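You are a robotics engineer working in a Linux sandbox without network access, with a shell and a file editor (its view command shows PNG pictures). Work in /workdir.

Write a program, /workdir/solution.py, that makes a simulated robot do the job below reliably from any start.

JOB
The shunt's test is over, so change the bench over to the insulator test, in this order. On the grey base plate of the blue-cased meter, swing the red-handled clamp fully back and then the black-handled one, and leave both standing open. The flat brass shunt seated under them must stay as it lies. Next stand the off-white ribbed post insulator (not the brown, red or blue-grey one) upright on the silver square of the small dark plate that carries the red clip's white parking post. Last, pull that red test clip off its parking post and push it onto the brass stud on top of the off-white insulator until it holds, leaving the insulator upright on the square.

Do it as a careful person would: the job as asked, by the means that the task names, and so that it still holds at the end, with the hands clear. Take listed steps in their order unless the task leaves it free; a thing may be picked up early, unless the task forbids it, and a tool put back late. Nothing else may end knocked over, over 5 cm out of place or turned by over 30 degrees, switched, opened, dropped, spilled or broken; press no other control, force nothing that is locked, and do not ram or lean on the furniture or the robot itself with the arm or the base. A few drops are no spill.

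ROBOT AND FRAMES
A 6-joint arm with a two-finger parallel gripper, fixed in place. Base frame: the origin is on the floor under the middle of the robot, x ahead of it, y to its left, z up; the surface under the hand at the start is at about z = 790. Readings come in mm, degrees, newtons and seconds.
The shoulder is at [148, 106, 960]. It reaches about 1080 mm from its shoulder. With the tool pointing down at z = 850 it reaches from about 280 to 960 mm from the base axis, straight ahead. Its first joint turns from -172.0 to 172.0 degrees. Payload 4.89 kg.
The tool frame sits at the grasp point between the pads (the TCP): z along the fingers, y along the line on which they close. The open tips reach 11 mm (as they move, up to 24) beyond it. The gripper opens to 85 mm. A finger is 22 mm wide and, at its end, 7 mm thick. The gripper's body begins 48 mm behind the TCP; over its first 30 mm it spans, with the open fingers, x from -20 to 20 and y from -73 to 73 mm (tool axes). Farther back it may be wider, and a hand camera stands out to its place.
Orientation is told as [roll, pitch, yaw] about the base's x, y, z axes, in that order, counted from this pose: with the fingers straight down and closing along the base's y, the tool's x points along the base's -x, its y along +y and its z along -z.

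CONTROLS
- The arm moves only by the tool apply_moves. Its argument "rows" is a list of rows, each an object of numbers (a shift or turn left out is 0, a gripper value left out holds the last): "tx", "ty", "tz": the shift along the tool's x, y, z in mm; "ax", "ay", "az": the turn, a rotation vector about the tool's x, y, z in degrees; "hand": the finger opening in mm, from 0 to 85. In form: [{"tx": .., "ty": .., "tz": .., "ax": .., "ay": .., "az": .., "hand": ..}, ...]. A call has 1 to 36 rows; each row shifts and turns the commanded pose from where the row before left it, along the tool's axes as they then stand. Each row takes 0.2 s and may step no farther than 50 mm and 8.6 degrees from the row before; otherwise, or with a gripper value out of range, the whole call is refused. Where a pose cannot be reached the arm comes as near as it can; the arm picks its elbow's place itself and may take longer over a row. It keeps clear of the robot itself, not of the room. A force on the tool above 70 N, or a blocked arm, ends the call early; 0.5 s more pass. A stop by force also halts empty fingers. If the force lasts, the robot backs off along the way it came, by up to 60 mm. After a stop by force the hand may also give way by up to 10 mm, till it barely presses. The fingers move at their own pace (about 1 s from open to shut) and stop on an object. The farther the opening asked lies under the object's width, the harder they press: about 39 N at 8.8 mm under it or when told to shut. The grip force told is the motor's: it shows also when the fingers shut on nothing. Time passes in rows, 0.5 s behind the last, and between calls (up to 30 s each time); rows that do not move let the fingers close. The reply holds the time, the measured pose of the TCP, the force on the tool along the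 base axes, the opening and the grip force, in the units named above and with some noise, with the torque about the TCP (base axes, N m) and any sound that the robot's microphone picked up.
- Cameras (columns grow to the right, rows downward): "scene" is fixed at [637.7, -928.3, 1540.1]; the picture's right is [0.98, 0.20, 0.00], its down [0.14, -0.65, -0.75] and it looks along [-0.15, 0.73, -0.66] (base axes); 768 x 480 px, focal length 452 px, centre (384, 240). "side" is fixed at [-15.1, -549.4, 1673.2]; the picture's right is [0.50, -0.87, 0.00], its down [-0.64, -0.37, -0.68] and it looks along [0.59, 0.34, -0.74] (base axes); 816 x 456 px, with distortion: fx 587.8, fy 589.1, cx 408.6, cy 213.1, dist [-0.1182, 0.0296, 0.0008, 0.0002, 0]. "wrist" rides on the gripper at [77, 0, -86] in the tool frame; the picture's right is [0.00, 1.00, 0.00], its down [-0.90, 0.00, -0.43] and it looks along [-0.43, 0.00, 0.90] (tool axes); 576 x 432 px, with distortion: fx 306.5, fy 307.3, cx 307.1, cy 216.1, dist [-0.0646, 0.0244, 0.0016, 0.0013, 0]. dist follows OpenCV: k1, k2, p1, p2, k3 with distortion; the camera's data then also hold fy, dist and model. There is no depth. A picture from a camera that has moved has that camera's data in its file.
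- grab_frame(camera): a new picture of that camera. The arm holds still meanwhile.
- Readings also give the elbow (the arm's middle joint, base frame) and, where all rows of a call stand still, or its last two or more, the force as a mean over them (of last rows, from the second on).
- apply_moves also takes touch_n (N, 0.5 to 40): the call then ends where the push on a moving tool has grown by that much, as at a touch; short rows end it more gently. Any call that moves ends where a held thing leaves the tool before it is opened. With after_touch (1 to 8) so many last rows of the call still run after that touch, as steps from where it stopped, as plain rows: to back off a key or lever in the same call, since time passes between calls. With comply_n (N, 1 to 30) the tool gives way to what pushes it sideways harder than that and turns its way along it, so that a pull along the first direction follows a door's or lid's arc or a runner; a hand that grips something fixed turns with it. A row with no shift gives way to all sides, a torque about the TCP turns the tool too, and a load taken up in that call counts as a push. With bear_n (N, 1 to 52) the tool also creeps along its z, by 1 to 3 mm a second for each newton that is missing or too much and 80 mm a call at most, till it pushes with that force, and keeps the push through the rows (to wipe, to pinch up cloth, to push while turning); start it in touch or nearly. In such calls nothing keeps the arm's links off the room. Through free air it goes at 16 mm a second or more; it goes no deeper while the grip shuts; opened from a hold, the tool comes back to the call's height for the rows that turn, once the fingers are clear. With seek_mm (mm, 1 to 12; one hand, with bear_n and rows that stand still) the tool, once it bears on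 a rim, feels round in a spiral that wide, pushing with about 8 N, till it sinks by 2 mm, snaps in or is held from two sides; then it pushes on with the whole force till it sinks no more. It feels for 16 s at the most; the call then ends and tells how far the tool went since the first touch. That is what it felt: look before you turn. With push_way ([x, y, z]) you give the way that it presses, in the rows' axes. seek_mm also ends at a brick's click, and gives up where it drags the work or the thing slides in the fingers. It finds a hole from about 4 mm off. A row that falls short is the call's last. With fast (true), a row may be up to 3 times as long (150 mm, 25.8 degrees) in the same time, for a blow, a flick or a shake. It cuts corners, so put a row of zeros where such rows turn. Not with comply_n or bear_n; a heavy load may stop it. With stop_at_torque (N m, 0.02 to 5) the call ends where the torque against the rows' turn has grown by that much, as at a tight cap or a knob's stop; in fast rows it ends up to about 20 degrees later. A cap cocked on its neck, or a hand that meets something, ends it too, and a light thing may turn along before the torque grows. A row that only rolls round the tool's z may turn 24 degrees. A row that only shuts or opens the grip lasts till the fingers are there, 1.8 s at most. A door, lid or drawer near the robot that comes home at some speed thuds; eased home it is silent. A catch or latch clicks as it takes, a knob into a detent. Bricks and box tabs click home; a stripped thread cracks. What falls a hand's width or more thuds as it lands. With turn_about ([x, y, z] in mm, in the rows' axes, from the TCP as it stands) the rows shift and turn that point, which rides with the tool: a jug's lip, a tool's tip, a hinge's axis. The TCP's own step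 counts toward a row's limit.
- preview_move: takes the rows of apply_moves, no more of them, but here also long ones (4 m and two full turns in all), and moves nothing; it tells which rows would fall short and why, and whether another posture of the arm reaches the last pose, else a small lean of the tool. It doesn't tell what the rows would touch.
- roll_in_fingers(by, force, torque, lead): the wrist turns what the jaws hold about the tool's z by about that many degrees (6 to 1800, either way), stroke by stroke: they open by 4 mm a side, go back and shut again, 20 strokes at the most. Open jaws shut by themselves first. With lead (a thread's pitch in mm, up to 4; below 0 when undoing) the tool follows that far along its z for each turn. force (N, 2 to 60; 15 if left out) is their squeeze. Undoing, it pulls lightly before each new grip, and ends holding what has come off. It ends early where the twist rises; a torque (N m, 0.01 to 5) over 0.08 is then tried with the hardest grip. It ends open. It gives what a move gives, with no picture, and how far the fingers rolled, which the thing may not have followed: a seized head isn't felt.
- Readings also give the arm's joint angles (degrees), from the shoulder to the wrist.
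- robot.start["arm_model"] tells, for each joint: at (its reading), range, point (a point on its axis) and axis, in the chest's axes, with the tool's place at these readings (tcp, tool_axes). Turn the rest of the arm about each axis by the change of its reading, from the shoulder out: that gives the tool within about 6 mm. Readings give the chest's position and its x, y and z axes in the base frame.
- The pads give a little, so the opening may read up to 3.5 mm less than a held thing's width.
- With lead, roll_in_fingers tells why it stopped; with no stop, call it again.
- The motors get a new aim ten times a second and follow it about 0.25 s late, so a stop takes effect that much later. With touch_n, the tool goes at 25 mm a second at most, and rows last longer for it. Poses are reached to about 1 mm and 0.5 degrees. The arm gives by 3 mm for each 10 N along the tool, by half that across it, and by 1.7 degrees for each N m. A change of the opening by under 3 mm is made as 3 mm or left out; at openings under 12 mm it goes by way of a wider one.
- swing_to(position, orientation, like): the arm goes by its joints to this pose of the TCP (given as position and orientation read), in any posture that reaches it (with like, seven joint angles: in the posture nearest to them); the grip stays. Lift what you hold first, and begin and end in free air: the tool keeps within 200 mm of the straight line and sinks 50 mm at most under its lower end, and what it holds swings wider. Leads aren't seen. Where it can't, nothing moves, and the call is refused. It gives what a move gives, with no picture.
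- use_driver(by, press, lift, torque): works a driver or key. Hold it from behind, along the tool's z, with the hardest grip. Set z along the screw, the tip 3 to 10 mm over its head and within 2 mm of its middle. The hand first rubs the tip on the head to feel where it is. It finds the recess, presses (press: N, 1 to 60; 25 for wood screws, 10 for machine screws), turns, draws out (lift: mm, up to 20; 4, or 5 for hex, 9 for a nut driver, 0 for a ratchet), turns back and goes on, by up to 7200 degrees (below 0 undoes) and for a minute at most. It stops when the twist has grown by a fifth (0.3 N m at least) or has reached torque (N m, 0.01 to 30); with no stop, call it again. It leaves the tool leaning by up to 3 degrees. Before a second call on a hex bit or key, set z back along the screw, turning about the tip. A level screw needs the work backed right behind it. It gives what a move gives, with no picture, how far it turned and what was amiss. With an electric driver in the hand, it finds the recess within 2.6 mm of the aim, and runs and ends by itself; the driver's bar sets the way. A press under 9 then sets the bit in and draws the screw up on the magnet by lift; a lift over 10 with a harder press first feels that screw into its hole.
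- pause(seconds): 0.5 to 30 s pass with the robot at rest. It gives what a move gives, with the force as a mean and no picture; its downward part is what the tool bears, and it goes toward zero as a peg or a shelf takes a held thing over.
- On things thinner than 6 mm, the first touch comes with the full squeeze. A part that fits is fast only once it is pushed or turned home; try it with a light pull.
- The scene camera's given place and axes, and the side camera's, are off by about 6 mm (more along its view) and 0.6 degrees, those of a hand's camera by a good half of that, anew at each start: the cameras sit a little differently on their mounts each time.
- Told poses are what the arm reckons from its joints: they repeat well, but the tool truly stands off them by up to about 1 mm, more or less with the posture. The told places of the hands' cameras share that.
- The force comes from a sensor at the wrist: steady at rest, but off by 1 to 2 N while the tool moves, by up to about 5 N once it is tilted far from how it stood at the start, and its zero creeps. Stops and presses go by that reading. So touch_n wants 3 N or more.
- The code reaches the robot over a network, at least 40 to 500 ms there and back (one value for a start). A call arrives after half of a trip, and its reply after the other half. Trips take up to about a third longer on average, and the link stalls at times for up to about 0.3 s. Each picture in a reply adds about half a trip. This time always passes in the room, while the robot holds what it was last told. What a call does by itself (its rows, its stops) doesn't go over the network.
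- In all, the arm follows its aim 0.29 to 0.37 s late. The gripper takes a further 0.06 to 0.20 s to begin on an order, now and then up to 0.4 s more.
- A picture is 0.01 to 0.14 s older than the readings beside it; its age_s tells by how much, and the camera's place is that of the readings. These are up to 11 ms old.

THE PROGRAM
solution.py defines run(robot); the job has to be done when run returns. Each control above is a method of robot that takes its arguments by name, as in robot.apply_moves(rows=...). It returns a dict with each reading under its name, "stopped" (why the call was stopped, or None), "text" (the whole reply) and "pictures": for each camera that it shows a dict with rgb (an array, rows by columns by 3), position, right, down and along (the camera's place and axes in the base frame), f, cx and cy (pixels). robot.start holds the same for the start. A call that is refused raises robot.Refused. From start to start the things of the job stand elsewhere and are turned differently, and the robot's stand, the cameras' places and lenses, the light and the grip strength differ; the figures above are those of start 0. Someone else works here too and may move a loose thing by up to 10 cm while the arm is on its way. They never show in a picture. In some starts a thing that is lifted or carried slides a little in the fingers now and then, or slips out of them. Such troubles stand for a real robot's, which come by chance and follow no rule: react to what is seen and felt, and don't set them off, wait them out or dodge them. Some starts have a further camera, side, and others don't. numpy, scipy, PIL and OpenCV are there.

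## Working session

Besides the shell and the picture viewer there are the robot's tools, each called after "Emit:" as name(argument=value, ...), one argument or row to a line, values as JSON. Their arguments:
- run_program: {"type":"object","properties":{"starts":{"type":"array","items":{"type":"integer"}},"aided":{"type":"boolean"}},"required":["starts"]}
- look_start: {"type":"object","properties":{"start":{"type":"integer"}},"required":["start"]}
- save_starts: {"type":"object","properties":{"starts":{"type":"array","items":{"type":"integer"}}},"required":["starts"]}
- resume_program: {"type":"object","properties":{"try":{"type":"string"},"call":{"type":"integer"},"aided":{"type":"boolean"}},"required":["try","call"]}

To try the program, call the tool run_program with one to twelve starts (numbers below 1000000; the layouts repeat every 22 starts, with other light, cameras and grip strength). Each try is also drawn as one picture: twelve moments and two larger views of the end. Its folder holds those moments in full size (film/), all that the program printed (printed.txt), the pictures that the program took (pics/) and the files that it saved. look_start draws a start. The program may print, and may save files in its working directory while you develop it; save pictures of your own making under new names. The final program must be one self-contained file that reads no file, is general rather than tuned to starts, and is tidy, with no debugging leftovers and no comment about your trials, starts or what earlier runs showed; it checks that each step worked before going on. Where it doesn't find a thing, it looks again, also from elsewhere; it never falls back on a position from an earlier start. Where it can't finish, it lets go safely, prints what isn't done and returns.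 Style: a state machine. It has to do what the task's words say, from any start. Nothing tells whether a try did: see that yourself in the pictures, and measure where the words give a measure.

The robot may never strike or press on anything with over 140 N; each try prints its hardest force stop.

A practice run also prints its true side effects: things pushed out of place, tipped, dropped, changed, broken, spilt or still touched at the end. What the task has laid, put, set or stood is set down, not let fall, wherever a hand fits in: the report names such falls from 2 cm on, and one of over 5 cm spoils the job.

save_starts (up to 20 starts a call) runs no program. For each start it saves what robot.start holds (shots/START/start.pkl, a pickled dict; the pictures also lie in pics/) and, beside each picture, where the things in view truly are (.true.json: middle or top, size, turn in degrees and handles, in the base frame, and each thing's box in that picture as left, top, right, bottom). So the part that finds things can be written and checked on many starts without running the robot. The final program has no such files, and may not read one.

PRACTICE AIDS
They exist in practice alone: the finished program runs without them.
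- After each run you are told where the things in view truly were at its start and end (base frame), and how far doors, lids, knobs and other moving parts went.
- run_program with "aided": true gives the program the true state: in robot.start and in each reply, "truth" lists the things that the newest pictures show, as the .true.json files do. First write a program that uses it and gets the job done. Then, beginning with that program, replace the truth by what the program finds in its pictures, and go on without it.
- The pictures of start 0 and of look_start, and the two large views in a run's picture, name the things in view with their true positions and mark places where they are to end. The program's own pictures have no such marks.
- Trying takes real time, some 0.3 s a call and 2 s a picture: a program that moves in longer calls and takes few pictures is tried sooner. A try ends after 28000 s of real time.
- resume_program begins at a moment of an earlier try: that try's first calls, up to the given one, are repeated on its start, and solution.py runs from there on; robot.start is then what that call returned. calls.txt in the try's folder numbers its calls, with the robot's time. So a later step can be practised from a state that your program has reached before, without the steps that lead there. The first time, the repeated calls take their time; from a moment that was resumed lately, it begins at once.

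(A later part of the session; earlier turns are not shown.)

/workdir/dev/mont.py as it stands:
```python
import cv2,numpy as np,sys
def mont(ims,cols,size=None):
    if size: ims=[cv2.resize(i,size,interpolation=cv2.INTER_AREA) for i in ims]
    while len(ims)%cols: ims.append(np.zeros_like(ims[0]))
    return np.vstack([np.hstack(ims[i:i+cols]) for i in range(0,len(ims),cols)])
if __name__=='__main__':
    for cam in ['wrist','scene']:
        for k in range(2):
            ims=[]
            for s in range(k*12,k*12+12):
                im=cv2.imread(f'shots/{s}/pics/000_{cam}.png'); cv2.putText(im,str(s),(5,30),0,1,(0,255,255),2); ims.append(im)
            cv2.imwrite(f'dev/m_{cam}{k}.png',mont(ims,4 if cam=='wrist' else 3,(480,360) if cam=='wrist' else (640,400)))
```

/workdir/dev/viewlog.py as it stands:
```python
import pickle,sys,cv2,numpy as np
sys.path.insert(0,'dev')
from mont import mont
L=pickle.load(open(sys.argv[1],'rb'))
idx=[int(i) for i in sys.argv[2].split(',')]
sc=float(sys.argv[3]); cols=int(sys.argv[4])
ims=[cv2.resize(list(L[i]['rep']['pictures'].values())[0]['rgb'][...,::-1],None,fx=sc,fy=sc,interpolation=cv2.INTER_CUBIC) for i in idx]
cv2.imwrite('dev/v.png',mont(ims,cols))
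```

```bash
cd /workdir; grep -v "stops so far" runs/004_start0/printed.txt | cut -c1-260 | head -120
```

```text
 2.0 [450.5, -399.7, 1049.8] [0.1, -20.0, 0.3] F [1.2, 0.0, -1.1] M [-0.01, 0.13, 0.03] gap 85.0 0.2 None
pause 3.0 [450.4, -399.6, 1049.8] [0.0, -19.9, 0.2] F [0.9, 0.3, -1.0] M [-0.05, 0.09, 0.03] gap 85.0 0.0 None
pause 4.1 [450.4, -399.6, 1049.8] [0.0, -19.9, 0.2] F [0.8, 0.2, -0.9] M [-0.03, 0.08, 0.03] gap 85.0 0.1 None
pause 5.2 [450.4, -399.7, 1049.8] [0.0, -19.9, 0.2] F [1.0, 0.0, -1.0] M [-0.01, 0.11, 0.04] gap 85.0 0.1 None
zero 6.2 [450.4, -399.7, 1049.8] [0.0, -19.9, 0.2] F [0.9, 0.2, -1.1] M [-0.03, 0.09, 0.03] gap 85.0 0.1 None
zero 7.1 [450.4, -399.6, 1049.8] [0.0, -19.9, 0.2] F [1.2, 0.0, -0.8] M [0.0, 0.15, 0.04] gap 85.0 0.0 None
zero 8.1 [450.4, -399.6, 1049.8] [0.0, -19.9, 0.2] F [1.1, 0.1, -0.8] M [-0.02, 0.12, 0.03] gap 85.0 0.1 None
pre 10.0 [500.2, -500.2, 923.5] [0.1, -45.1, -0.3] F [1.4, -0.1, -1.6] M [-0.02, 0.01, 0.1] gap 45.1 0.0 None
at 11.9 [542.9, -499.5, 880.6] [0.1, -45.0, 0.2] F [1.8, 0.0, -1.7] M [-0.03, 0.06, 0.09] gap 45.1 0.1 None
grip 13.5 [542.9, -500.2, 880.6] [-0.1, -45.0, 0.1] F [1.9, -2.4, -1.7] M [-0.03, 0.11, 0.3] gap 17.8 38.8 None
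1 14.5 [543.0, -500.2, 881.0] [0.0, -44.7, 0.0] F [-1.7, -1.2, -6.4] M [-0.01, 0.07, 0.31] gap 17.8 39.5 None
2 15.5 [543.2, -500.1, 882.0] [0.2, -44.1, -0.2] F [-3.1, -3.6, -15.3] M [-0.11, 0.17, -0.11] gap 17.8 39.4 None
4 16.4 [544.4, -500.0, 886.7] [0.6, -42.9, -0.6] F [-6.4, -5.8, -25.5] M [-0.02, 0.68, 0.04] gap 17.8 38.9 None
6 17.4 [551.5, -500.1, 905.2] [-0.9, -45.5, 0.8] F [4.4, -3.4, -6.8] M [-0.05, 0.12, -0.04] gap 17.8 38.7 None
9 18.4 [551.5, -500.1, 905.5] [-0.4, -43.5, 0.2] F [7.7, -6.6, -3.4] M [-0.08, -0.08, -0.07] gap 17.8 38.8 None
12 19.3 [552.9, -500.2, 909.0] [0.1, -42.2, -0.1] F [4.1, -4.0, -6.1] M [-0.13, 0.06, -0.12] gap 17.8 38.9 None
20 20.5 [564.4, -500.0, 928.2] [0.7, -40.9, -0.8] F [3.8, -6.9, -8.1] M [0.12, 0.17, -0.15] gap 17.8 39.0 None
30 21.9 [581.7, -500.3, 947.9] [-0.3, -38.9, 0.3] F [5.3, -8.3, -10.3] M [0.04, 0.13, -0.05] gap 17.5 38.4 None
40 23.2 [600.9, -500.1, 963.9] [0.2, -36.9, -0.3] F [7.3, -9.7, -17.2] M [-0.1, 0.26, -0.11] gap 17.1 38.8 None
{'name': 'micro-ohmmeter left clamp', 'centre': [635.0, -500.0, 910.0], 'handles': [[612.0, -500.0, 974.0]], 'moves': 'turns', 'axis': [0.0, 1.0, 0.0], 'pivot': [690.0, -500.0, 844.0], 'now': 45.1, 'shut_open': [0.0, 80.0]}
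STOP stopped in row 3: the held thing left the tool; the commanded pose is now the measured one
50 25.0 [622.5, -496.8, 988.0] [-0.3, -35.5, 0.6] F [0.4, 0.6, -1.4] M [-0.04, 0.07, 0.04] gap 0.0 27.7 stopped in row 3: the held thing left the tool; the commanded pose is now the measured one
   >> stopped in row 3: the held thing left the tool; the commanded pose is now the measured one
STOP stopped in row 1: the held thing left the tool; the commanded pose is now the measured one
60 25.7 [627.7, -497.8, 988.8] [-0.3, -35.0, 0.7] F [-1.1, 0.1, -1.5] M [0.02, 0.04, 0.1] gap 0.0 28.0 stopped in row 1: the held thing left the tool; the commanded pose is now the measured one
   >> stopped in row 1: the held thing left the tool; the commanded pose is now the measured one
70 27.3 [669.2, -499.8, 994.3] [0.2, -30.4, -0.1] F [-17.7, 2.7, -1.5] M [0.06, 0.31, 0.15] gap 0.0 28.8 None
75 28.4 [670.1, -500.1, 995.4] [0.6, -27.6, -0.4] F [-67.5, 13.5, -3.4] M [0.19, 1.16, 0.36] gap 0.0 28.7 None
STOP stopped in row 2: the force on the tool passed its limit at 82 N (the readings are from after the stop); the commanded pose is now the measured one
78 29.3 [669.9, -500.2, 995.6] [0.7, -27.3, -0.4] F [-9.3, 2.4, 1.2] M [0.07, 0.11, 0.13] gap 0.0 29.0 stopped in row 2: the force on the tool passed its limit at 82 N (the readings are from after the stop); the commanded pose is now the measured one
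   >> stopped in row 2: the force on the tool passed its limit at 82 N (the readings are from after the stop); the commanded pose is now the measured one
STOP stopped in row 3: the force on the tool passed its limit at 94 N (the readings are from after the stop); the commanded pose is now the measured one
80 30.7 [670.8, -500.1, 996.0] [1.1, -25.1, -0.5] F [-11.5, 1.5, 1.9] M [0.08, 0.12, 0.12] gap 0.0 29.3 stopped in row 3: the force on the tool passed its limit at 94 N (the readings are from after the stop); the commanded pose is now the measured one
   >> stopped in row 3: the force on the tool passed its limit at 94 N (the readings are from after the stop); the commanded pose is now the measured one
STOP stopped in row 3: the force on the tool passed its limit at 94 N (the readings are from after the stop); the commanded pose is now the measured one
81 32.0 [670.9, -500.2, 996.2] [1.4, -24.6, -0.6] F [-11.3, 1.9, 1.9] M [0.12, 0.19, 0.14] gap 0.0 29.0 stopped in row 3: the force on the tool passed its limit at 94 N (the readings are from after the stop); the commanded pose is now the measured one
   >> stopped in row 3: the force on the tool passed its limit at 94 N (the readings are from after the stop); the commanded pose is now the measured one
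STOP stopped in row 3: the force on the tool passed its limit at 101 N (the readings are from after the stop); the commanded pose is now the measured one
82 33.3 [671.1, -500.3, 996.3] [1.5, -24.1, -0.6] F [-12.1, 2.3, 3.0] M [0.05, 0.24, 0.09] gap 0.0 28.9 stopped in row 3: the force on the tool passed its limit at 101 N (the readings are from after the stop); the commanded pose is now the measured one
   >> stopped in row 3: the force on the tool passed its limit at 101 N (the readings are from after the stop); the commanded pose is now the measured one
{'name': 'micro-ohmmeter left clamp', 'centre': [683.0, -500.0, 930.0], 'handles': [[701.0, -500.0, 995.0]], 'moves': 'turns', 'axis': [0.0, 1.0, 0.0], 'pivot': [690.0, -500.0, 844.0], 'now': 80.0, 'shut_open': [0.0, 80.0]}
open 35.8 [670.9, -500.3, 996.4] [1.6, -24.1, -0.6] F [1.2, 0.0, -1.2] M [0.0, 0.11, 0.04] gap 44.8 0.0 None
   >> mean force: [0.78, -0.12, -1.24]
 37.0 [645.0, -502.2, 1057.8] [1.6, -24.1, -0.6] F [1.0, -0.5, -1.5] M [0.07, 0.08, 0.06] gap 44.8 0.0 None
{'name': 'micro-ohmmeter left clamp', 'centre': [683.0, -500.0, 930.0], 'handles': [[701.0, -500.0, 995.0]], 'moves': 'turns', 'axis': [0.0, 1.0, 0.0], 'pivot': [690.0, -500.0, 844.0], 'now': 80.0, 'shut_open': [0.0, 80.0]}
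pre 40.3 [500.7, -600.0, 923.3] [0.0, -44.9, 0.1] F [1.3, 0.1, -1.5] M [-0.03, 0.03, 0.08] gap 44.8 0.1 None
at 42.0 [543.1, -599.6, 881.0] [0.2, -45.2, -0.4] F [2.0, -0.2, -1.6] M [-0.02, 0.07, 0.09] gap 44.8 0.0 None
grip 43.5 [542.9, -599.9, 880.9] [0.2, -45.3, -0.5] F [2.2, -1.7, -1.5] M [0.07, 0.12, 0.16] gap 17.8 38.9 None
1 44.6 [543.0, -600.0, 881.5] [0.3, -44.6, -0.3] F [-1.1, -1.5, -7.1] M [0.04, 0.03, 0.05] gap 17.8 38.8 None
2 45.5 [543.5, -600.0, 882.4] [0.2, -44.0, -0.1] F [-3.5, -3.1, -14.3] M [-0.09, 0.24, -0.25] gap 17.8 38.7 None
4 46.5 [544.0, -600.2, 884.2] [0.2, -43.2, -0.2] F [-9.5, -2.4, -27.6] M [0.04, 0.69, 0.14] gap 17.8 38.9 None
6 47.7 [552.3, -600.1, 907.0] [-0.8, -45.0, 0.9] F [4.8, -2.0, -7.3] M [-0.07, 0.08, 0.0] gap 17.8 38.7 None
9 48.6 [551.5, -600.0, 905.8] [-0.3, -44.1, 0.1] F [7.7, -2.6, -3.3] M [-0.13, -0.08, -0.07] gap 17.8 38.3 None
12 49.8 [552.5, -600.2, 908.4] [0.0, -42.2, -0.1] F [5.6, -4.9, -6.4] M [-0.06, 0.09, -0.08] gap 17.8 39.1 None
20 51.0 [564.8, -600.0, 928.7] [0.3, -40.5, -0.4] F [4.8, -3.2, -8.5] M [-0.03, 0.16, -0.18] gap 17.8 39.3 None
30 52.3 [581.5, -600.3, 947.9] [0.1, -39.3, 0.1] F [6.4, -4.8, -11.4] M [-0.04, 0.2, -0.07] gap 17.5 38.5 None
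40 53.7 [600.4, -600.1, 963.3] [0.0, -36.6, 0.0] F [6.8, -8.3, -15.1] M [-0.04, 0.32, -0.05] gap 17.1 39.3 None
{'name': 'micro-ohmmeter right clamp', 'centre': [634.0, -600.0, 910.0], 'handles': [[612.0, -600.0, 974.0]], 'moves': 'turns', 'axis': [0.0, 1.0, 0.0], 'pivot': [690.0, -600.0, 844.0], 'now': 44.8, 'shut_open': [0.0, 80.0]}
STOP stopped in row 3: the held thing left the tool; the commanded pose is now the measured one
50 55.3 [622.0, -598.9, 988.4] [-0.1, -35.5, 0.4] F [-0.1, -0.6, -1.3] M [0.04, 0.08, 0.11] gap 0.0 31.1 stopped in row 3: the held thing left the tool; the commanded pose is now the measured one
   >> stopped in row 3: the held thing left the tool; the commanded pose is now the measured one
60 56.6 [647.9, -599.8, 990.3] [-0.1, -32.9, 0.0] F [-1.2, -0.9, -1.0] M [0.01, 0.03, 0.07] gap 0.0 29.3 None
70 58.0 [669.2, -600.5, 993.7] [0.3, -30.2, -0.2] F [-17.6, 3.1, -3.4] M [0.07, 0.33, 0.14] gap 0.0 28.7 None
75 59.1 [670.0, -600.4, 994.6] [1.0, -28.0, -0.6] F [-63.9, 13.7, -5.3] M [0.26, 1.17, 0.4] gap 0.0 28.6 None
STOP stopped in row 2: the force on the tool passed its limit at 88 N (the readings are from after the stop); the commanded pose is now the measured one
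78 60.1 [669.9, -600.5, 994.7] [1.0, -27.5, -0.6] F [-9.4, 2.3, 1.1] M [0.07, 0.09, 0.13] gap 0.0 28.8 stopped in row 2: the force on the tool passed its limit at 88 N (the readings are from after the stop); the commanded pose is now the measured one
   >> stopped in row 2: the force on the tool passed its limit at 88 N (the readings are from after the stop); the commanded pose is now the measured one
STOP stopped in row 3: the force on the tool passed its limit at 88 N (the readings are from after the stop); the commanded pose is now the measured one
80 61.5 [670.6, -601.1, 995.4] [1.2, -25.3, -0.8] F [-10.8, 2.2, 1.6] M [0.05, 0.17, 0.11] gap 0.0 28.7 stopped in row 3: the force on the tool passed its limit at 88 N (the readings are from after the stop); the commanded pose is now the measured one
   >> stopped in row 3: the force on the tool passed its limit at 88 N (the readings are from after the stop); the commanded pose is now the measured one
STOP stopped in row 3: the force on the tool passed its limit at 91 N (the readings are from after the stop); the commanded pose is now the measured one
81 62.8 [670.9, -601.2, 995.7] [1.4, -24.4, -0.8] F [-9.7, 2.4, 0.8] M [0.04, 0.19, 0.11] gap 0.0 29.0 stopped in row 3: the force on the tool passed its limit at 91 N (the readings are from after the stop); the commanded pose is now the measured one
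   >> stopped in row 3: the force on the tool passed its limit at 91 N (the readings are from after the stop); the commanded pose is now the measured one
STOP stopped in row 3: the force on the tool passed its limit at 95 N (the readings are from after the stop); the commanded pose is now the measured one
82 64.1 [671.0, -601.3, 995.8] [1.7, -24.0, -0.9] F [-10.3, 2.7, 1.9] M [0.01, 0.16, 0.08] gap 0.0 28.9 stopped in row 3: the force on the tool passed its limit at 95 N (the readings are from after the stop); the commanded pose is now the measured one
   >> stopped in row 3: the force on the tool passed its limit at 95 N (the readings are from after the stop); the commanded pose is now the measured one
{'name': 'micro-ohmmeter right clamp', 'centre': [683.0, -600.0, 930.0], 'handles': [[701.0, -600.0, 995.0]], 'moves': 'turns', 'axis': [0.0, 1.0, 0.0], 'pivot': [690.0, -600.0, 844.0], 'now': 80.0, 'shut_open': [0.0, 80.0]}
open 66.6 [670.8, -601.3, 995.8] [1.8, -24.1, -0.9] F [1.1, 0.1, -1.2] M [-0.03, 0.1, 0.03] gap 44.8 0.0 None
   >> mean force: [0.86, 0.01, -1.33]
 67.8 [645.0, -603.1, 1057.2] [1.8, -24.1, -0.9] F [1.2, -0.2, -1.7] M [0.03, 0.07, 0.05] gap 44.8 0.1 None
{'name': 'micro-ohmmeter right clamp', 'centre': [683.0, -600.0, 930.0], 'handles': [[701.0, -600.0, 995.0]], 'moves': 'turns', 'axis': [0.0, 1.0, 0.0], 'pivot': [690.0, -600.0, 844.0], 'now': 80.0, 'shut_open': [0.0, 80.0]}
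{'name': 'post insulator', 'centre': [533.0, 51.0, 835.0], 'size': [60.0, 60.0, 90.0], 'yaw': 112.0, 'tilt': 0, 'foot_top_z': [790.0, 880.0]}
 75.7 [533.3, 50.8, 845.1] [-0.1, 0.0, 0.1] F [0.2, -0.1, 0.3] M [0.01, 0.03, 0.02] gap 84.7 0.0 None
grip 77.9 [533.2, 50.9, 845.3] [0.0, 0.0, 0.0] F [0.0, 0.3, 0.3] M [-0.02, 0.05, 0.0] gap 59.1 38.2 None
pause 79.1 [533.3, 50.9, 845.3] [-0.1, 0.0, 0.0] F [0.8, -0.2, 0.2] M [0.04, 0.1, 0.01] gap 59.1 38.1 None
STOP stopped in row 3: the held thing left the tool; the commanded pose is now the measured one
 81.4 [533.5, 49.6, 881.9] [-0.1, -0.1, -0.1] F [0.3, -0.9, -0.8] M [0.06, 0.07, 0.0] gap 46.9 38.0 stopped in row 3: the held thing left the tool; the commanded pose is now the measured one
   >> stopped in row 3: the held thing left the tool; the commanded pose is now the measured one
pause 82.4 [533.5, 49.6, 881.9] [-0.1, -0.1, -0.1] F [0.2, -0.2, -0.5] M [0.06, 0.05, 0.0] gap 46.9 38.3 None
{'name': 'post insulator', 'centre': [532.0, 54.0, 836.0], 'size': [60.0, 60.0, 90.0], 'yaw': 107.0, 'tilt': 3, 'foot_top_z': [790.0, 883.0]}
STOP stopped in row 9: the held thing left the tool; the commanded pose is now the measured one
 84.8 [562.0, -80.6, 901.8] [1.1, -0.5, -0.3] F [2.0, -6.2, 26.7] M [-0.65, 0.09, 0.0] gap 30.1 24.1 stopped in row 9: the held thing left the tool; the commanded pose is now the measured one
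   >> stopped in row 9: the held thing left the tool; the commanded pose is now the measured one
{'name': 'post insulator', 'centre': [560.0, -67.0, 842.0], 'size': [60.0, 60.0, 90.0], 'yaw': 103.0, 'tilt': 23, 'foot_top_z': [786.0, 898.0]}
STOP stopped in row 2: the force on the tool passed its limit at 95 N (the readings are from after the stop); the commanded pose is now the measured one
down 85.8 [563.7, -79.8, 911.5] [0.0, -0.6, -0.3] F [0.7, 0.0, 13.2] M [0.0, 0.04, 0.04] gap 0.0 31.4 stopped in row 2: the force on the tool passed its limit at 95 N (the readings are from after the stop); the commanded pose is now the measured one
   >> stopped in row 2: the force on the tool passed its limit at 95 N (the readings are from after the stop); the commanded pose is now the measured one
pause 86.8 [563.2, -79.7, 911.5] [0.1, -0.8, -0.2] F [0.3, 0.0, 13.2] M [0.01, 0.05, 0.01] gap 0.0 30.9 None
 89.5 [562.9, -79.9, 911.0] [0.2, -0.5, -0.3] F [0.6, -0.1, 0.2] M [0.0, 0.09, 0.0] gap 85.0 0.1 None
{'name': 'post insulator', 'centre': [558.0, -48.0, 835.0], 'size': [60.0, 60.0, 90.0], 'yaw': 98.0, 'tilt': 0, 'foot_top_z': [790.0, 880.0]}
grip 95.8 [555.1, -275.2, 908.1] [0.1, -0.5, -0.2] F [0.2, -2.8, 0.3] M [-0.03, 0.07, 0.05] gap 22.0 39.2 None
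pull 96.8 [555.1, -275.2, 908.1] [0.1, -0.5, -0.2] F [1.8, -4.2, -5.0] M [-0.08, 0.03, 0.09] gap 22.0 39.4 None
pull 97.8 [555.1, -275.2, 908.1] [0.1, -0.5, -0.2] F [3.7, -5.6, -14.0] M [-0.18, 0.01, 0.09] gap 22.0 38.9 None
pull 98.7 [554.9, -274.1, 919.2] [0.3, -0.5, -0.3] F [-0.1, 0.3, -0.9] M [-0.04, -0.01, -0.01] gap 22.0 38.8 None
   >> heard: pop
pull 99.7 [554.9, -275.3, 916.9] [0.3, -0.5, -0.3] F [0.3, -0.1, -0.3] M [0.01, 0.06, 0.0] gap 22.0 38.2 None
pull 100.7 [554.9, -274.5, 918.1] [0.2, -0.5, -0.3] F [0.3, 0.3, -0.5] M [-0.05, 0.04, 0.0] gap 22.0 38.3 None
pull 101.6 [555.0, -275.5, 919.4] [0.3, -0.5, -0.3] F [0.3, -0.1, 0.0] M [0.01, 0.06, 0.01] gap 22.0 39.5 None
pull 102.6 [555.0, -275.0, 923.0] [0.2, -0.5, -0.3] F [0.4, -0.5, -0.5] M [0.06, 0.08, 0.0] gap 22.0 38.7 None
pull 103.5 [554.9, -275.0, 926.2] [0.3, -0.5, -0.3] F [0.2, -0.4, -0.7] M [0.06, 0.04, -0.01] gap 22.0 38.6 None
pull 104.5 [554.9, -274.9, 930.0] [0.3, -0.5, -0.3] F [0.3, -0.3, -0.5] M [0.04, 0.04, -0.01] gap 22.0 38.4 None
pull 105.5 [555.1, -274.9, 939.8] [0.3, -0.5, -0.3] F [0.1, -0.2, -0.5] M [0.03, 0.02, 0.0] gap 22.0 39.1 None
{'name': 'test clip', 'centre': [555.0, -275.0, 927.0], 'size': [22.0, 26.0, 58.0], 'yaw': -90.0, 'tilt': 0, 'foot_top_z': [898.0, 956.0]}
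 108.9 [557.1, -47.8, 954.8] [0.2, 0.0, -0.3] F [0.3, -1.0, -0.5] M [0.14, 0.05, 0.0] gap 22.0 38.9 None
{'name': 'test clip', 'centre': [557.0, -48.0, 942.0], 'size': [22.0, 26.0, 58.0], 'yaw': -90.0, 'tilt': 0, 'foot_top_z': [913.0, 971.0]}
push 110.0 [557.9, -48.4, 945.4] [0.2, 0.0, -0.3] F [0.4, 0.1, -0.1] M [-0.01, 0.07, 0.0] gap 22.0 38.5 None
push 111.0 [558.0, -48.4, 940.9] [0.2, 0.0, -0.3] F [0.1, -0.1, -0.1] M [0.01, 0.02, 0.01] gap 22.0 38.9 None
push 111.9 [557.7, -47.5, 939.1] [0.2, 0.0, -0.3] F [0.7, -0.1, 0.2] M [0.01, 0.09, 0.01] gap 22.0 39.3 None
push 112.9 [558.4, -47.8, 936.9] [0.2, 0.0, -0.3] F [0.3, -0.3, 0.3] M [0.04, 0.04, 0.01] gap 22.0 39.2 None
push 113.9 [557.6, -47.9, 935.1] [0.2, 0.0, -0.3] F [0.0, -0.1, -0.2] M [0.02, 0.02, 0.0] gap 22.0 38.7 None
```

View /workdir/runs/004_start0/film.png

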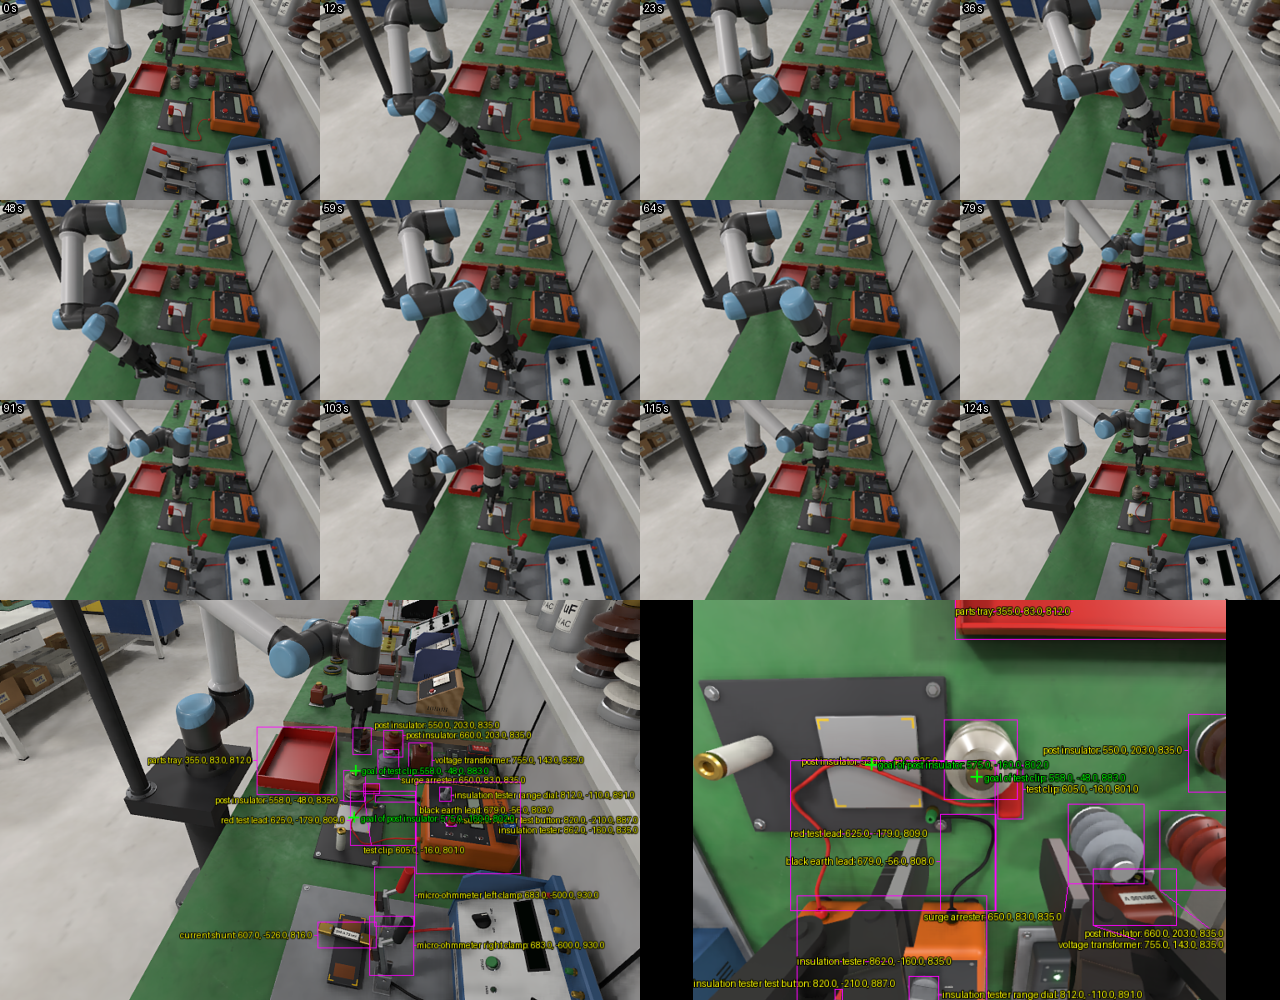

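```bash
cd /workdir; cat > dev/base.py <<'E'
import math, pickle
import numpy as np
from scipy.spatial.transform import Rotation as Rot
DOWN = np.diag([-1.0, 1.0, -1.0])
STD=('t','position','orientation','wrist_force','moment','finger_gap','gripper_force','joint angles','elbow','chest position','chest axes',"joints allow a turn about the tool's z of",'stops so far')
def ori(pitch=0, yaw=0, roll=0):
    return Rot.from_euler('xyz', [roll, pitch, yaw], degrees=True).as_matrix() @ DOWN
class Arm:
    def __init__(s, robot):
        s.r = robot; s.take(robot.start); s.log=[]; s.cp,s.cR=s.p,s.R
    def take(s, rep):
        s.rep = rep
        s.p = np.array(rep['position'], float)
        s.R = Rot.from_euler('xyz', rep['orientation'], degrees=True).as_matrix() @ DOWN
        if 'commanded pose is now' in rep['text']: s.cp,s.cR=s.p,s.R
        return rep
    def rows(s, way, step=40, turn=8):
        p, R = s.cp, s.cR; rows = []; poses=[]
        for q, Q in way:
            q = np.array(q, float)
            w = Rot.from_matrix(R.T @ Q).as_rotvec()
            n = max(1, math.ceil(np.linalg.norm(q - p) / step), math.ceil(np.degrees(np.linalg.norm(w)) / turn))
            d = (q - p) / n
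            for i in range(n):
                t = R.T @ d; a = np.degrees(w / n)
                rows.append(dict(tx=t[0], ty=t[1], tz=t[2], ax=a[0], ay=a[1], az=a[2]))
                R = R @ Rot.from_rotvec(w / n).as_matrix(); p=p+d; poses.append((p,R))
        return [{k: float(v) for k, v in r.items()} for r in rows], poses
    def go(s, p, R=None, hand=None, step=40, turn=8, **kw):
        return s.path([(p, s.cR if R is None else R)], hand, step, turn, **kw)
    def path(s, way, hand=None, step=40, turn=8, **kw):
        rows,poses = s.rows(way, step, turn)
        if hand is not None: rows[0]['hand'] = hand
        for i in range(0, len(rows), 36):
            s.cp,s.cR=poses[min(i+35,len(rows)-1)]
            rep = s.take(s.r.apply_moves(rows=rows[i:i+36], **kw))
            if rep['stopped']: break
        return rep
    def grip(s, w):
        return s.take(s.r.apply_moves(rows=[{'hand': w}]))
    def snap(s, cam='wrist'):
        rep = s.r.grab_frame(camera=cam)
        s.log.append(dict(rep=rep, p=s.p, R=s.R, gap=s.rep['finger_gap']))
        return rep
    def show(s, tag=''):
        r = s.rep
        print(tag, r['t'], r['position'], r['orientation'], 'e',np.round(s.p-s.cp,1),'F', r['wrist_force'], 'gap', r['finger_gap'], r['gripper_force'], *[l[:200] for l in r['text'].split('\n') if l.split(':')[0] not in STD])
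def T(name, rep, near=None):
    c=[t for t in rep['truth'] if t['name']==name]
    if near is not None: c.sort(key=lambda t: np.linalg.norm(np.array(t['centre'])-near))
    return c[0] if c else None
def brief(t): return t and {k:t[k] for k in ('centre','now','tilt','yaw','foot_top_z') if k in t}
E
cat dev/base.py > solution.py; cat >> solution.py <<'E'
def run(robot):
    a = Arm(robot)
    P = np.array(T('earth plate',a.rep)['top'])
    clip0=P+[-20,-115,93]
    pivs=[P+[115,-340,42],P+[115,-440,42]]
    a.go([450,-400,1050], ori(-20)); a.show()
    for piv,name in list(zip(pivs,('micro-ohmmeter left clamp','micro-ohmmeter right clamp')))[1:]:
        def H(deg, r=151.6):
            t=np.radians(14.1+deg); return piv+r*np.array([-np.cos(t),0,np.sin(t)])
        now=0
        for d1,p0,p1 in [(27,-55,-28),(54,-60,-33),(79,-62,-37)]:
            R=ori(p0)
            if now==0: a.path([(H(0)-R[:,2]*80+[0,0,60],R),(H(0)-R[:,2]*60,R)],hand=45); a.show('pre')
            a.go(H(now),R,step=15); a.show('at'); a.grip(0); a.show('grip')
            a.path([(H(now+(d1-now)*u),ori(p0+(p1-p0)*u)) for u in np.linspace(0,1,12)[1:]]); a.show(f'{d1}')
            if d1>70:
                a.path([(H(d1+u),ori(p1+u)) for u in np.linspace(0,6,13)[1:]],touch_n=12); a.show('stop')
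            print(brief(T(name,a.snap())))
            a.grip(45); a.show('open'); a.take(robot.pause(seconds=3))
            t=T(name,a.snap()); print(brief(t)); now=t['now']
        a.go(a.p-a.R[:,2]*70); a.show(); print(brief(T(name,a.snap())))
        a.go(a.p+[-80,0,0])
    a.go([P[0]-20,P[1]+200,1030],ori(),hand=85)
    c=np.array(T('post insulator',a.snap(),P)['centre'])
    a.go([c[0],c[1],930])
    a.go([c[0],c[1],845],ori(),step=15); a.show(); a.grip(0); a.show('grip'); a.snap()
    for z in [848,852,860,870,880]:
        a.go([c[0],c[1],z],step=4); a.show('lift')
    a.take(robot.pause(seconds=0.5)); a.show('pause'); print(brief(T('post insulator',a.snap(),P)))
    if a.rep['finger_gap']<55: return
    a.go([P[0],P[1],880],step=20); a.show(); print(brief(T('post insulator',a.snap(),P)))
    if a.rep['finger_gap']<55: return
    a.go([P[0],P[1],850],step=3,touch_n=5); a.show('down')
    a.take(robot.pause(seconds=0.5)); a.show('pause')
    a.grip(85); a.show(); a.go([P[0],P[1],960]); ins=T('post insulator',a.snap(),P); print(brief(ins))
    a.go([clip0[0],clip0[1],960],hand=50); a.snap()
    a.go([clip0[0],clip0[1],908],step=15); a.grip(0); a.show('grip'); a.snap()
    a.go([clip0[0],clip0[1],940],step=3); a.show('pull')
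    print(brief(T('test clip',a.snap())))
    c=np.array(ins['centre'])
    a.path([([clip0[0],clip0[1],955],ori()),([c[0],c[1],955],ori())],step=20); a.show(); print(brief(T('test clip',a.snap())))
    if a.rep['finger_gap']<15: return
    for z in [937,934,932,930,928,926,924,922,920,918,916]:
        a.go([c[0],c[1],z]); a.show('push')
        if a.rep['wrist_force'][2]>45 or 'heard' in a.rep['text']: break
    print(brief(T('test clip',a.snap())))
    a.go([c[0],c[1],a.p[2]]); a.show(); 
    a.grip(50); a.go([c[0],c[1],1000]); print(brief(T('test clip',a.snap())))
    pickle.dump(a.log, open('log.pkl', 'wb'))
E
```

```text
(no output)
```

Emit:
run_program(
  starts=[20],
  aided=true,
)

```text
start 20: the program ran to its end; ended at 94 s after 68 calls; force stops 0; side effects: none; picture: runs/005_start20/film.png
truly, at the start (base frame, mm): micro-ohmmeter left clamp middle [754.0, -500.0, 852.0], turned to -0.0 degrees (shut 0.0, open 80.0); micro-ohmmeter right clamp middle [754.0, -600.0, 852.0], turned to -0.0 degrees (shut 0.0, open 80.0); current shunt middle [765.0, -550.0, 815.0], turned 180.0 degrees; post insulator middle [713.0, 64.0, 835.0], turned -29.0 degrees; earth plate top [725.0, -160.0, 802.0], turned -90.0 degrees; test clip middle [705.0, -275.0, 895.0], turned -90.0 degrees
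truly, at the end (base frame, mm): micro-ohmmeter left clamp middle [754.0, -500.0, 852.0], turned to -0.0 degrees (shut 0.0, open 80.0); micro-ohmmeter right clamp middle [833.0, -600.0, 930.0], turned to 79.9 degrees (shut 0.0, open 80.0); current shunt middle [765.0, -550.0, 815.0], turned 180.0 degrees; post insulator middle [723.0, -162.0, 847.0], turned -29.0 degrees; earth plate top [725.0, -160.0, 802.0], turned -90.0 degrees; test clip middle [723.0, -162.0, 921.0], turned -90.0 degrees; red test lead middle [786.0, -240.0, 847.0]; black earth lead middle [829.0, -55.0, 808.0]; surge arrester middle [800.0, 31.0, 835.0], turned -94.0 degrees; insulation tester range dial middle [962.0, -110.0, 891.0], turned to 0.0 degrees (shut 0.0, open 150.0); insulation tester test button middle [970.0, -210.0, 887.0], slid to -0.0 (shut 0.0, open 3.0); parts tray middle [505.0, 31.0, 812.0], turned -90.0 degrees; insulation tester middle [1012.0, -160.0, 835.0], turned -90.0 degrees; post insulator middle [700.0, 151.0, 835.0], turned -95.0 degrees; voltage transformer middle [905.0, 91.0, 835.0], turned -87.0 degrees; post insulator middle [810.0, 151.0, 835.0], turned -90.0 degrees
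truly, parts that move: micro-ohmmeter left clamp turns from 0 (shut) to 80 (open) degrees: -0 at the start, -0 to -0 on the way, -0 at the end; micro-ohmmeter right clamp turns from 0 (shut) to 80 (open) degrees: -0 at the start, -0 to 79.9 on the way, 79.9 at the end; fuse checker test button slides from 0 (shut) to 3 (open) mm: -0 at the start, -0 to -0 on the way, -0 at the end; micro-ohmmeter start button slides from 0 (shut) to 3 (open) mm: -0 at the start, -0 to -0 on the way, -0 at the end; micro-ohmmeter range dial turns from 0 (shut) to 100 (open) degrees: 50 at the start, 50 to 50 on the way, 50 at the end; label printer print key slides from 0 (shut) to 3 (open) mm: -0 at the start, -0 to -0 on the way, -0 at the end; label printer lid turns from 0 (shut) to 100 (open) degrees: -0 at the start, -0 to -0 on the way, -0 at the end; micro-ohmmeter power switch turns from 0 (shut) to 50 (open) degrees: -0 at the start, -0 to -0 on the way, -0 at the end
1, -0.2, -3.7] gap 60.1 39.5 mean force: [-0.26, -0.48, -3.66]
{'centre': [711.0, 63.0, 869.0], 'tilt': 1, 'yaw': -29.0, 'foot_top_z': [824.0, 915.0]}
 65.7 [720.6, -161.3, 872.9] [-0.2, -3.8, 0.0] e [-4.4 -1.3 -7.1] F [0.6, 0.9, -3.4] gap 60.1 39.5
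{'centre': [723.0, -161.0, 870.0], 'tilt': 1, 'yaw': -29.0, 'foot_top_z': [825.0, 915.0]}
down 68.5 [722.0, -160.4, 850.2] [-0.2, -3.8, -0.1] e [-3.  -0.4  0.2] F [0.2, -0.6, -2.2] gap 60.1 40.2 stopped in row 10: the force on the tool changed by as much as was asked; the commanded pose now lies on the row's line, as far along as the tool got
pause 69.6 [722.0, -160.4, 850.2] [-0.2, -3.8, 0.0] e [-3.  -0.4  0.2] F [-0.4, -0.4, -2.6] gap 60.1 39.7 mean force: [-0.03, -0.43, -2.63]
 71.0 [721.5, -161.5, 850.0] [-0.2, -3.8, 0.0] e [-3.5 -1.5  0. ] F [0.3, -0.3, 0.3] gap 85.2 0.1 mean force: [0.28, -0.09, -0.11]
{'centre': [725.0, -161.0, 847.0], 'tilt': 0, 'yaw': -29.0, 'foot_top_z': [802.0, 892.0]}
grip 78.0 [697.8, -274.8, 906.9] [0.0, -3.8, 0.0] e [-7.2  0.2 -1.1] F [-0.5, 3.1, 1.4] gap 22.0 41.5 mean force: [-0.05, 2.05, 1.27]
pull 81.1 [696.0, -275.9, 938.5] [0.0, -3.8, 0.0] e [-9.  -0.9 -1.5] F [0.6, 0.3, -0.1] gap 22.0 41.4 heard: pop
{'centre': [703.0, -276.0, 927.0], 'tilt': 0, 'yaw': -90.0, 'foot_top_z': [898.0, 956.0]}
 83.4 [714.2, -161.9, 954.5] [0.0, -3.7, 0.0] e [-10.8  -0.9  -0.5] F [-0.3, -0.6, -0.5] gap 22.0 40.8
{'centre': [721.0, -162.0, 943.0], 'tilt': 0, 'yaw': -90.0, 'foot_top_z': [914.0, 972.0]}
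push 84.6 [715.8, -161.6, 936.9] [0.0, -3.7, 0.0] e [-9.2 -0.6 -0.1] F [0.4, -0.6, 0.5] gap 22.0 40.2
push 85.5 [715.5, -162.0, 934.4] [0.0, -3.7, 0.0] e [-9.5 -1.   0.4] F [-1.1, -0.6, 1.0] gap 22.0 41.0
push 86.5 [716.0, -162.4, 934.4] [0.0, -3.7, 0.0] e [-9.  -1.4  2.4] F [-2.2, 0.1, 4.7] gap 22.0 40.5
push 87.5 [715.5, -162.4, 934.2] [0.0, -3.8, 0.0] e [-9.5 -1.4  4.2] F [-3.1, 0.7, 8.9] gap 22.0 40.3
push 88.5 [715.8, -162.4, 934.1] [-0.1, -3.8, 0.0] e [-9.2 -1.4  6.1] F [-4.4, -0.1, 12.1] gap 22.0 40.8
push 89.5 [716.2, -162.3, 933.9] [-0.1, -3.9, 0.0] e [-8.8 -1.3  7.9] F [-5.9, 0.8, 16.5] gap 22.0 40.8
push 90.5 [715.4, -162.2, 932.8] [-0.1, -3.9, 0.0] e [-9.6 -1.2  8.8] F [-6.8, 1.5, 18.9] gap 22.0 40.4 heard: snap
{'centre': [723.0, -163.0, 922.0], 'tilt': 0, 'yaw': -90.0, 'foot_top_z': [892.0, 951.0]}
 91.6 [715.6, -161.9, 932.9] [-0.2, -3.7, 0.0] e [-9.4 -0.9  0.1] F [-0.9, -0.8, 0.5] gap 22.0 40.7
{'centre': [723.0, -162.0, 921.0], 'tilt': 0, 'yaw': -90.0, 'foot_top_z': [892.0, 951.0]}
```

```bash
cd /workdir; head -42 runs/005_start20/printed.txt | cut -c1-330; python3 dev/viewlog.py runs/005_start20/log.pkl 0,3,6,7,8,11,13,14,15,16,17,18 0.8 4
```

```text
 2.4 [450.6, -400.2, 1050.4] [0.1, -20.1, -0.1] e [ 0.6 -0.2  0.4] F [0.2, -0.3, 0.7] gap 85.2 0.0
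pre 5.0 [643.7, -600.3, 915.1] [-0.1, -54.8, 0.3] e [-0.1 -0.3 -0.2] F [0.1, 0.0, 1.1] gap 45.3 0.1
at 6.6 [693.0, -600.7, 880.6] [-0.2, -54.8, 0.3] e [ 0.  -0.7 -0.3] F [0.4, -0.1, 0.2] gap 45.3 0.0
grip 8.1 [693.1, -599.8, 881.0] [-0.1, -54.8, 0.3] e [0.1 0.2 0.1] F [0.2, 3.1, 0.7] gap 18.0 40.8 mean force: [0.01, 1.55, 0.64]
27 11.1 [724.6, -599.7, 941.9] [0.4, -27.6, -0.2] e [-1.2  0.3 -1.8] F [-2.6, 3.9, -2.5] gap 18.0 40.9
{'centre': [766.0, -600.0, 889.0], 'now': 25.9}
open 13.1 [724.7, -599.7, 942.0] [0.4, -27.7, -0.2] e [-1.1  0.3 -1.7] F [-0.4, 0.5, -0.5] gap 45.6 0.0 mean force: [-0.5, 0.33, -0.45]
{'centre': [766.0, -600.0, 889.0], 'now': 26.0}
at 18.4 [723.7, -600.5, 942.1] [-0.1, -60.0, 0.1] e [-0.3 -0.5  0.5] F [0.9, -0.1, 0.4] gap 45.6 0.0
grip 20.0 [723.4, -599.7, 941.7] [0.1, -60.1, 0.1] e [-0.6  0.3  0.1] F [1.3, 2.9, 1.3] gap 18.0 40.9 mean force: [0.83, 1.45, 0.96]
54 23.0 [781.9, -599.8, 984.7] [0.4, -32.8, -0.1] e [-1.6  0.2  0. ] F [-2.8, 3.2, -1.0] gap 18.0 40.5
{'centre': [795.0, -600.0, 918.0], 'now': 53.5}
open 25.3 [782.1, -599.7, 984.8] [0.3, -32.9, -0.1] e [-1.4  0.3  0.1] F [-0.1, -0.4, 0.1] gap 45.6 0.1 mean force: [0.07, -0.16, -0.07]
{'centre': [795.0, -600.0, 918.0], 'now': 53.6}
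at 30.7 [781.7, -601.0, 984.0] [0.0, -61.9, 0.2] e [-0.8 -1.  -0.3] F [1.1, 0.0, 1.0] gap 45.6 0.0
grip 32.2 [782.0, -599.9, 984.2] [0.1, -62.0, 0.2] e [-0.5  0.1 -0.1] F [1.0, 2.5, 0.8] gap 17.7 40.6 mean force: [1.27, 1.1, 1.21]
79 35.2 [846.2, -599.7, 995.7] [0.3, -36.5, 0.1] e [-2.   0.3  0.3] F [-2.6, 2.1, 0.0] gap 17.7 40.6
stop 37.1 [850.6, -599.9, 995.5] [0.1, -34.4, 0.0] e [-13.4   0.1   1.8] F [1.1, -0.9, 0.6] gap 17.7 40.8 stopped in row 6: the force on the tool changed by as much as was asked; the commanded pose now lies on the row's line, as far along as the tool got
{'centre': [833.0, -600.0, 930.0], 'now': 79.9}
open 38.7 [851.5, -600.3, 995.7] [0.1, -34.4, 0.0] e [-12.5  -0.3   2. ] F [-0.7, 0.7, 0.5] gap 45.0 0.0 mean force: [-0.56, 0.86, 0.46]
{'centre': [833.0, -600.0, 930.0], 'now': 79.9}
 43.8 [795.5, -600.9, 1052.0] [0.0, -34.7, 0.0] e [-16.5  -0.5  -1.5] F [1.3, 0.1, 0.2] gap 45.0 0.0
{'centre': [833.0, -600.0, 930.0], 'now': 79.9}
 53.0 [710.3, 63.1, 837.5] [0.2, -3.7, -0.1] e [-2.7 -0.9 -7.5] F [-0.8, -1.3, 2.2] gap 85.2 0.3
grip 55.2 [710.3, 63.9, 837.9] [0.1, -3.6, -0.1] e [-2.7 -0.1 -7.1] F [0.4, -0.7, 0.8] gap 60.1 39.6 mean force: [0.0, -0.3, 0.88]
lift 56.4 [710.1, 63.9, 839.1] [-0.1, -3.4, 0.0] e [-2.9 -0.1 -8.9] F [0.7, -0.5, -3.1] gap 60.1 39.4
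lift 57.4 [710.3, 63.8, 842.8] [-0.1, -3.4, 0.0] e [-2.7 -0.2 -9.2] F [0.4, -0.2, -3.1] gap 60.1 39.4
lift 58.6 [709.5, 63.1, 852.0] [-0.1, -3.4, -0.1] e [-3.5 -0.9 -8. ] F [0.5, -0.3, -4.6] gap 60.1 39.8
lift 59.9 [709.0, 63.6, 862.0] [-0.1, -3.4, 0.0] e [-4.  -0.4 -8. ] F [0.5, 0.5, -4.5] gap 60.1 39.9
lift 61.3 [708.1, 63.1, 872.0] [-0.1, -3.4, -0.1] e [-4.9 -0.9 -8. ] F [-0.4, -0.6, -3.7] gap 60.1 40.1
pause 62.4 [708.1, 63.1, 871.9] [-0.1, -3.4, -0.1] e [-4.9 -0.9 -8.1] F [-0.1, -0.2, -3.7] gap 60.1 39.5 mean force: [-0.26, -0.48, -3.66]
{'centre': [711.0, 63.0, 869.0], 'tilt': 1, 'yaw': -29.0, 'foot_top_z': [824.0, 915.0]}
 65.7 [720.6, -161.3, 872.9] [-0.2, -3.8, 0.0] e [-4.4 -1.3 -7.1] F [0.6, 0.9, -3.4] gap 60.1 39.5
{'centre': [723.0, -161.0, 870.0], 'tilt': 1, 'yaw': -29.0, 'foot_top_z': [825.0, 915.0]}
down 68.5 [722.0, -160.4, 850.2] [-0.2, -3.8, -0.1] e [-3.  -0.4  0.2] F [0.2, -0.6, -2.2] gap 60.1 40.2 stopped in row 10: the force on the tool changed by as much as was asked; the commanded pose now lies on the row's line, as far along as the tool got
pause 69.6 [722.0, -160.4, 850.2] [-0.2, -3.8, 0.0] e [-3.  -0.4  0.2] F [-0.4, -0.4, -2.6] gap 60.1 39.7 mean force: [-0.03, -0.43, -2.63]
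 71.0 [721.5, -161.5, 850.0] [-0.2, -3.8, 0.0] e [-3.5 -1.5  0. ] F [0.3, -0.3, 0.3] gap 85.2 0.1 mean force: [0.28, -0.09, -0.11]
{'centre': [725.0, -161.0, 847.0], 'tilt': 0, 'yaw': -29.0, 'foot_top_z': [802.0, 892.0]}
grip 78.0 [697.8, -274.8, 906.9] [0.0, -3.8, 0.0] e [-7.2  0.2 -1.1] F [-0.5, 3.1, 1.4] gap 22.0 41.5 mean force: [-0.05, 2.05, 1.27]
pull 81.1 [696.0, -275.9, 938.5] [0.0, -3.8, 0.0] e [-9.  -0.9 -1.5] F [0.6, 0.3, -0.1] gap 22.0 41.4 heard: pop
{'centre': [703.0, -276.0, 927.0], 'tilt': 0, 'yaw': -90.0, 'foot_top_z': [898.0, 956.0]}
 83.4 [714.2, -161.9, 954.5] [0.0, -3.7, 0.0] e [-10.8  -0.9  -0.5] F [-0.3, -0.6, -0.5] gap 22.0 40.8Traceback (most recent call last):
  File "/workdir/dev/viewlog.py", line 7, in <module>
    ims=[cv2.resize(list(L[i]['rep']['pictures'].values())[0]['rgb'][...,::-1],None,fx=sc,fy=sc,interpolation=cv2.INTER_CUBIC) for i in idx]
                         ~^^^
IndexError: list index out of range
```

View /workdir/dev/v.png

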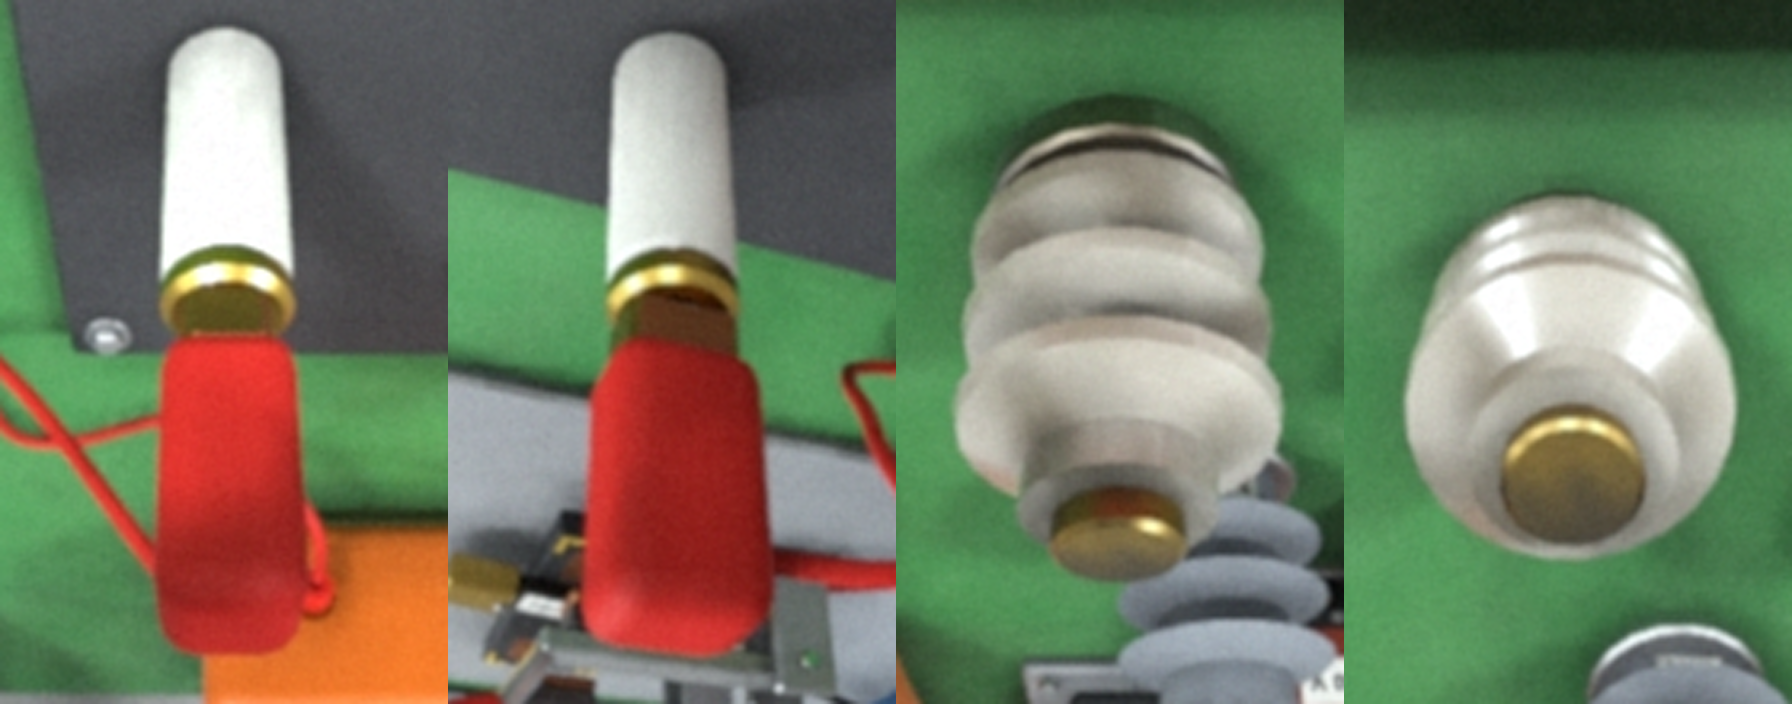

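```bash
cd /workdir; python3 dev/viewlog.py runs/005_start20/log.pkl 0,3,6,7,8,10,11,12,13,14,15,17 0.8 4
```

```text
(no output)
```

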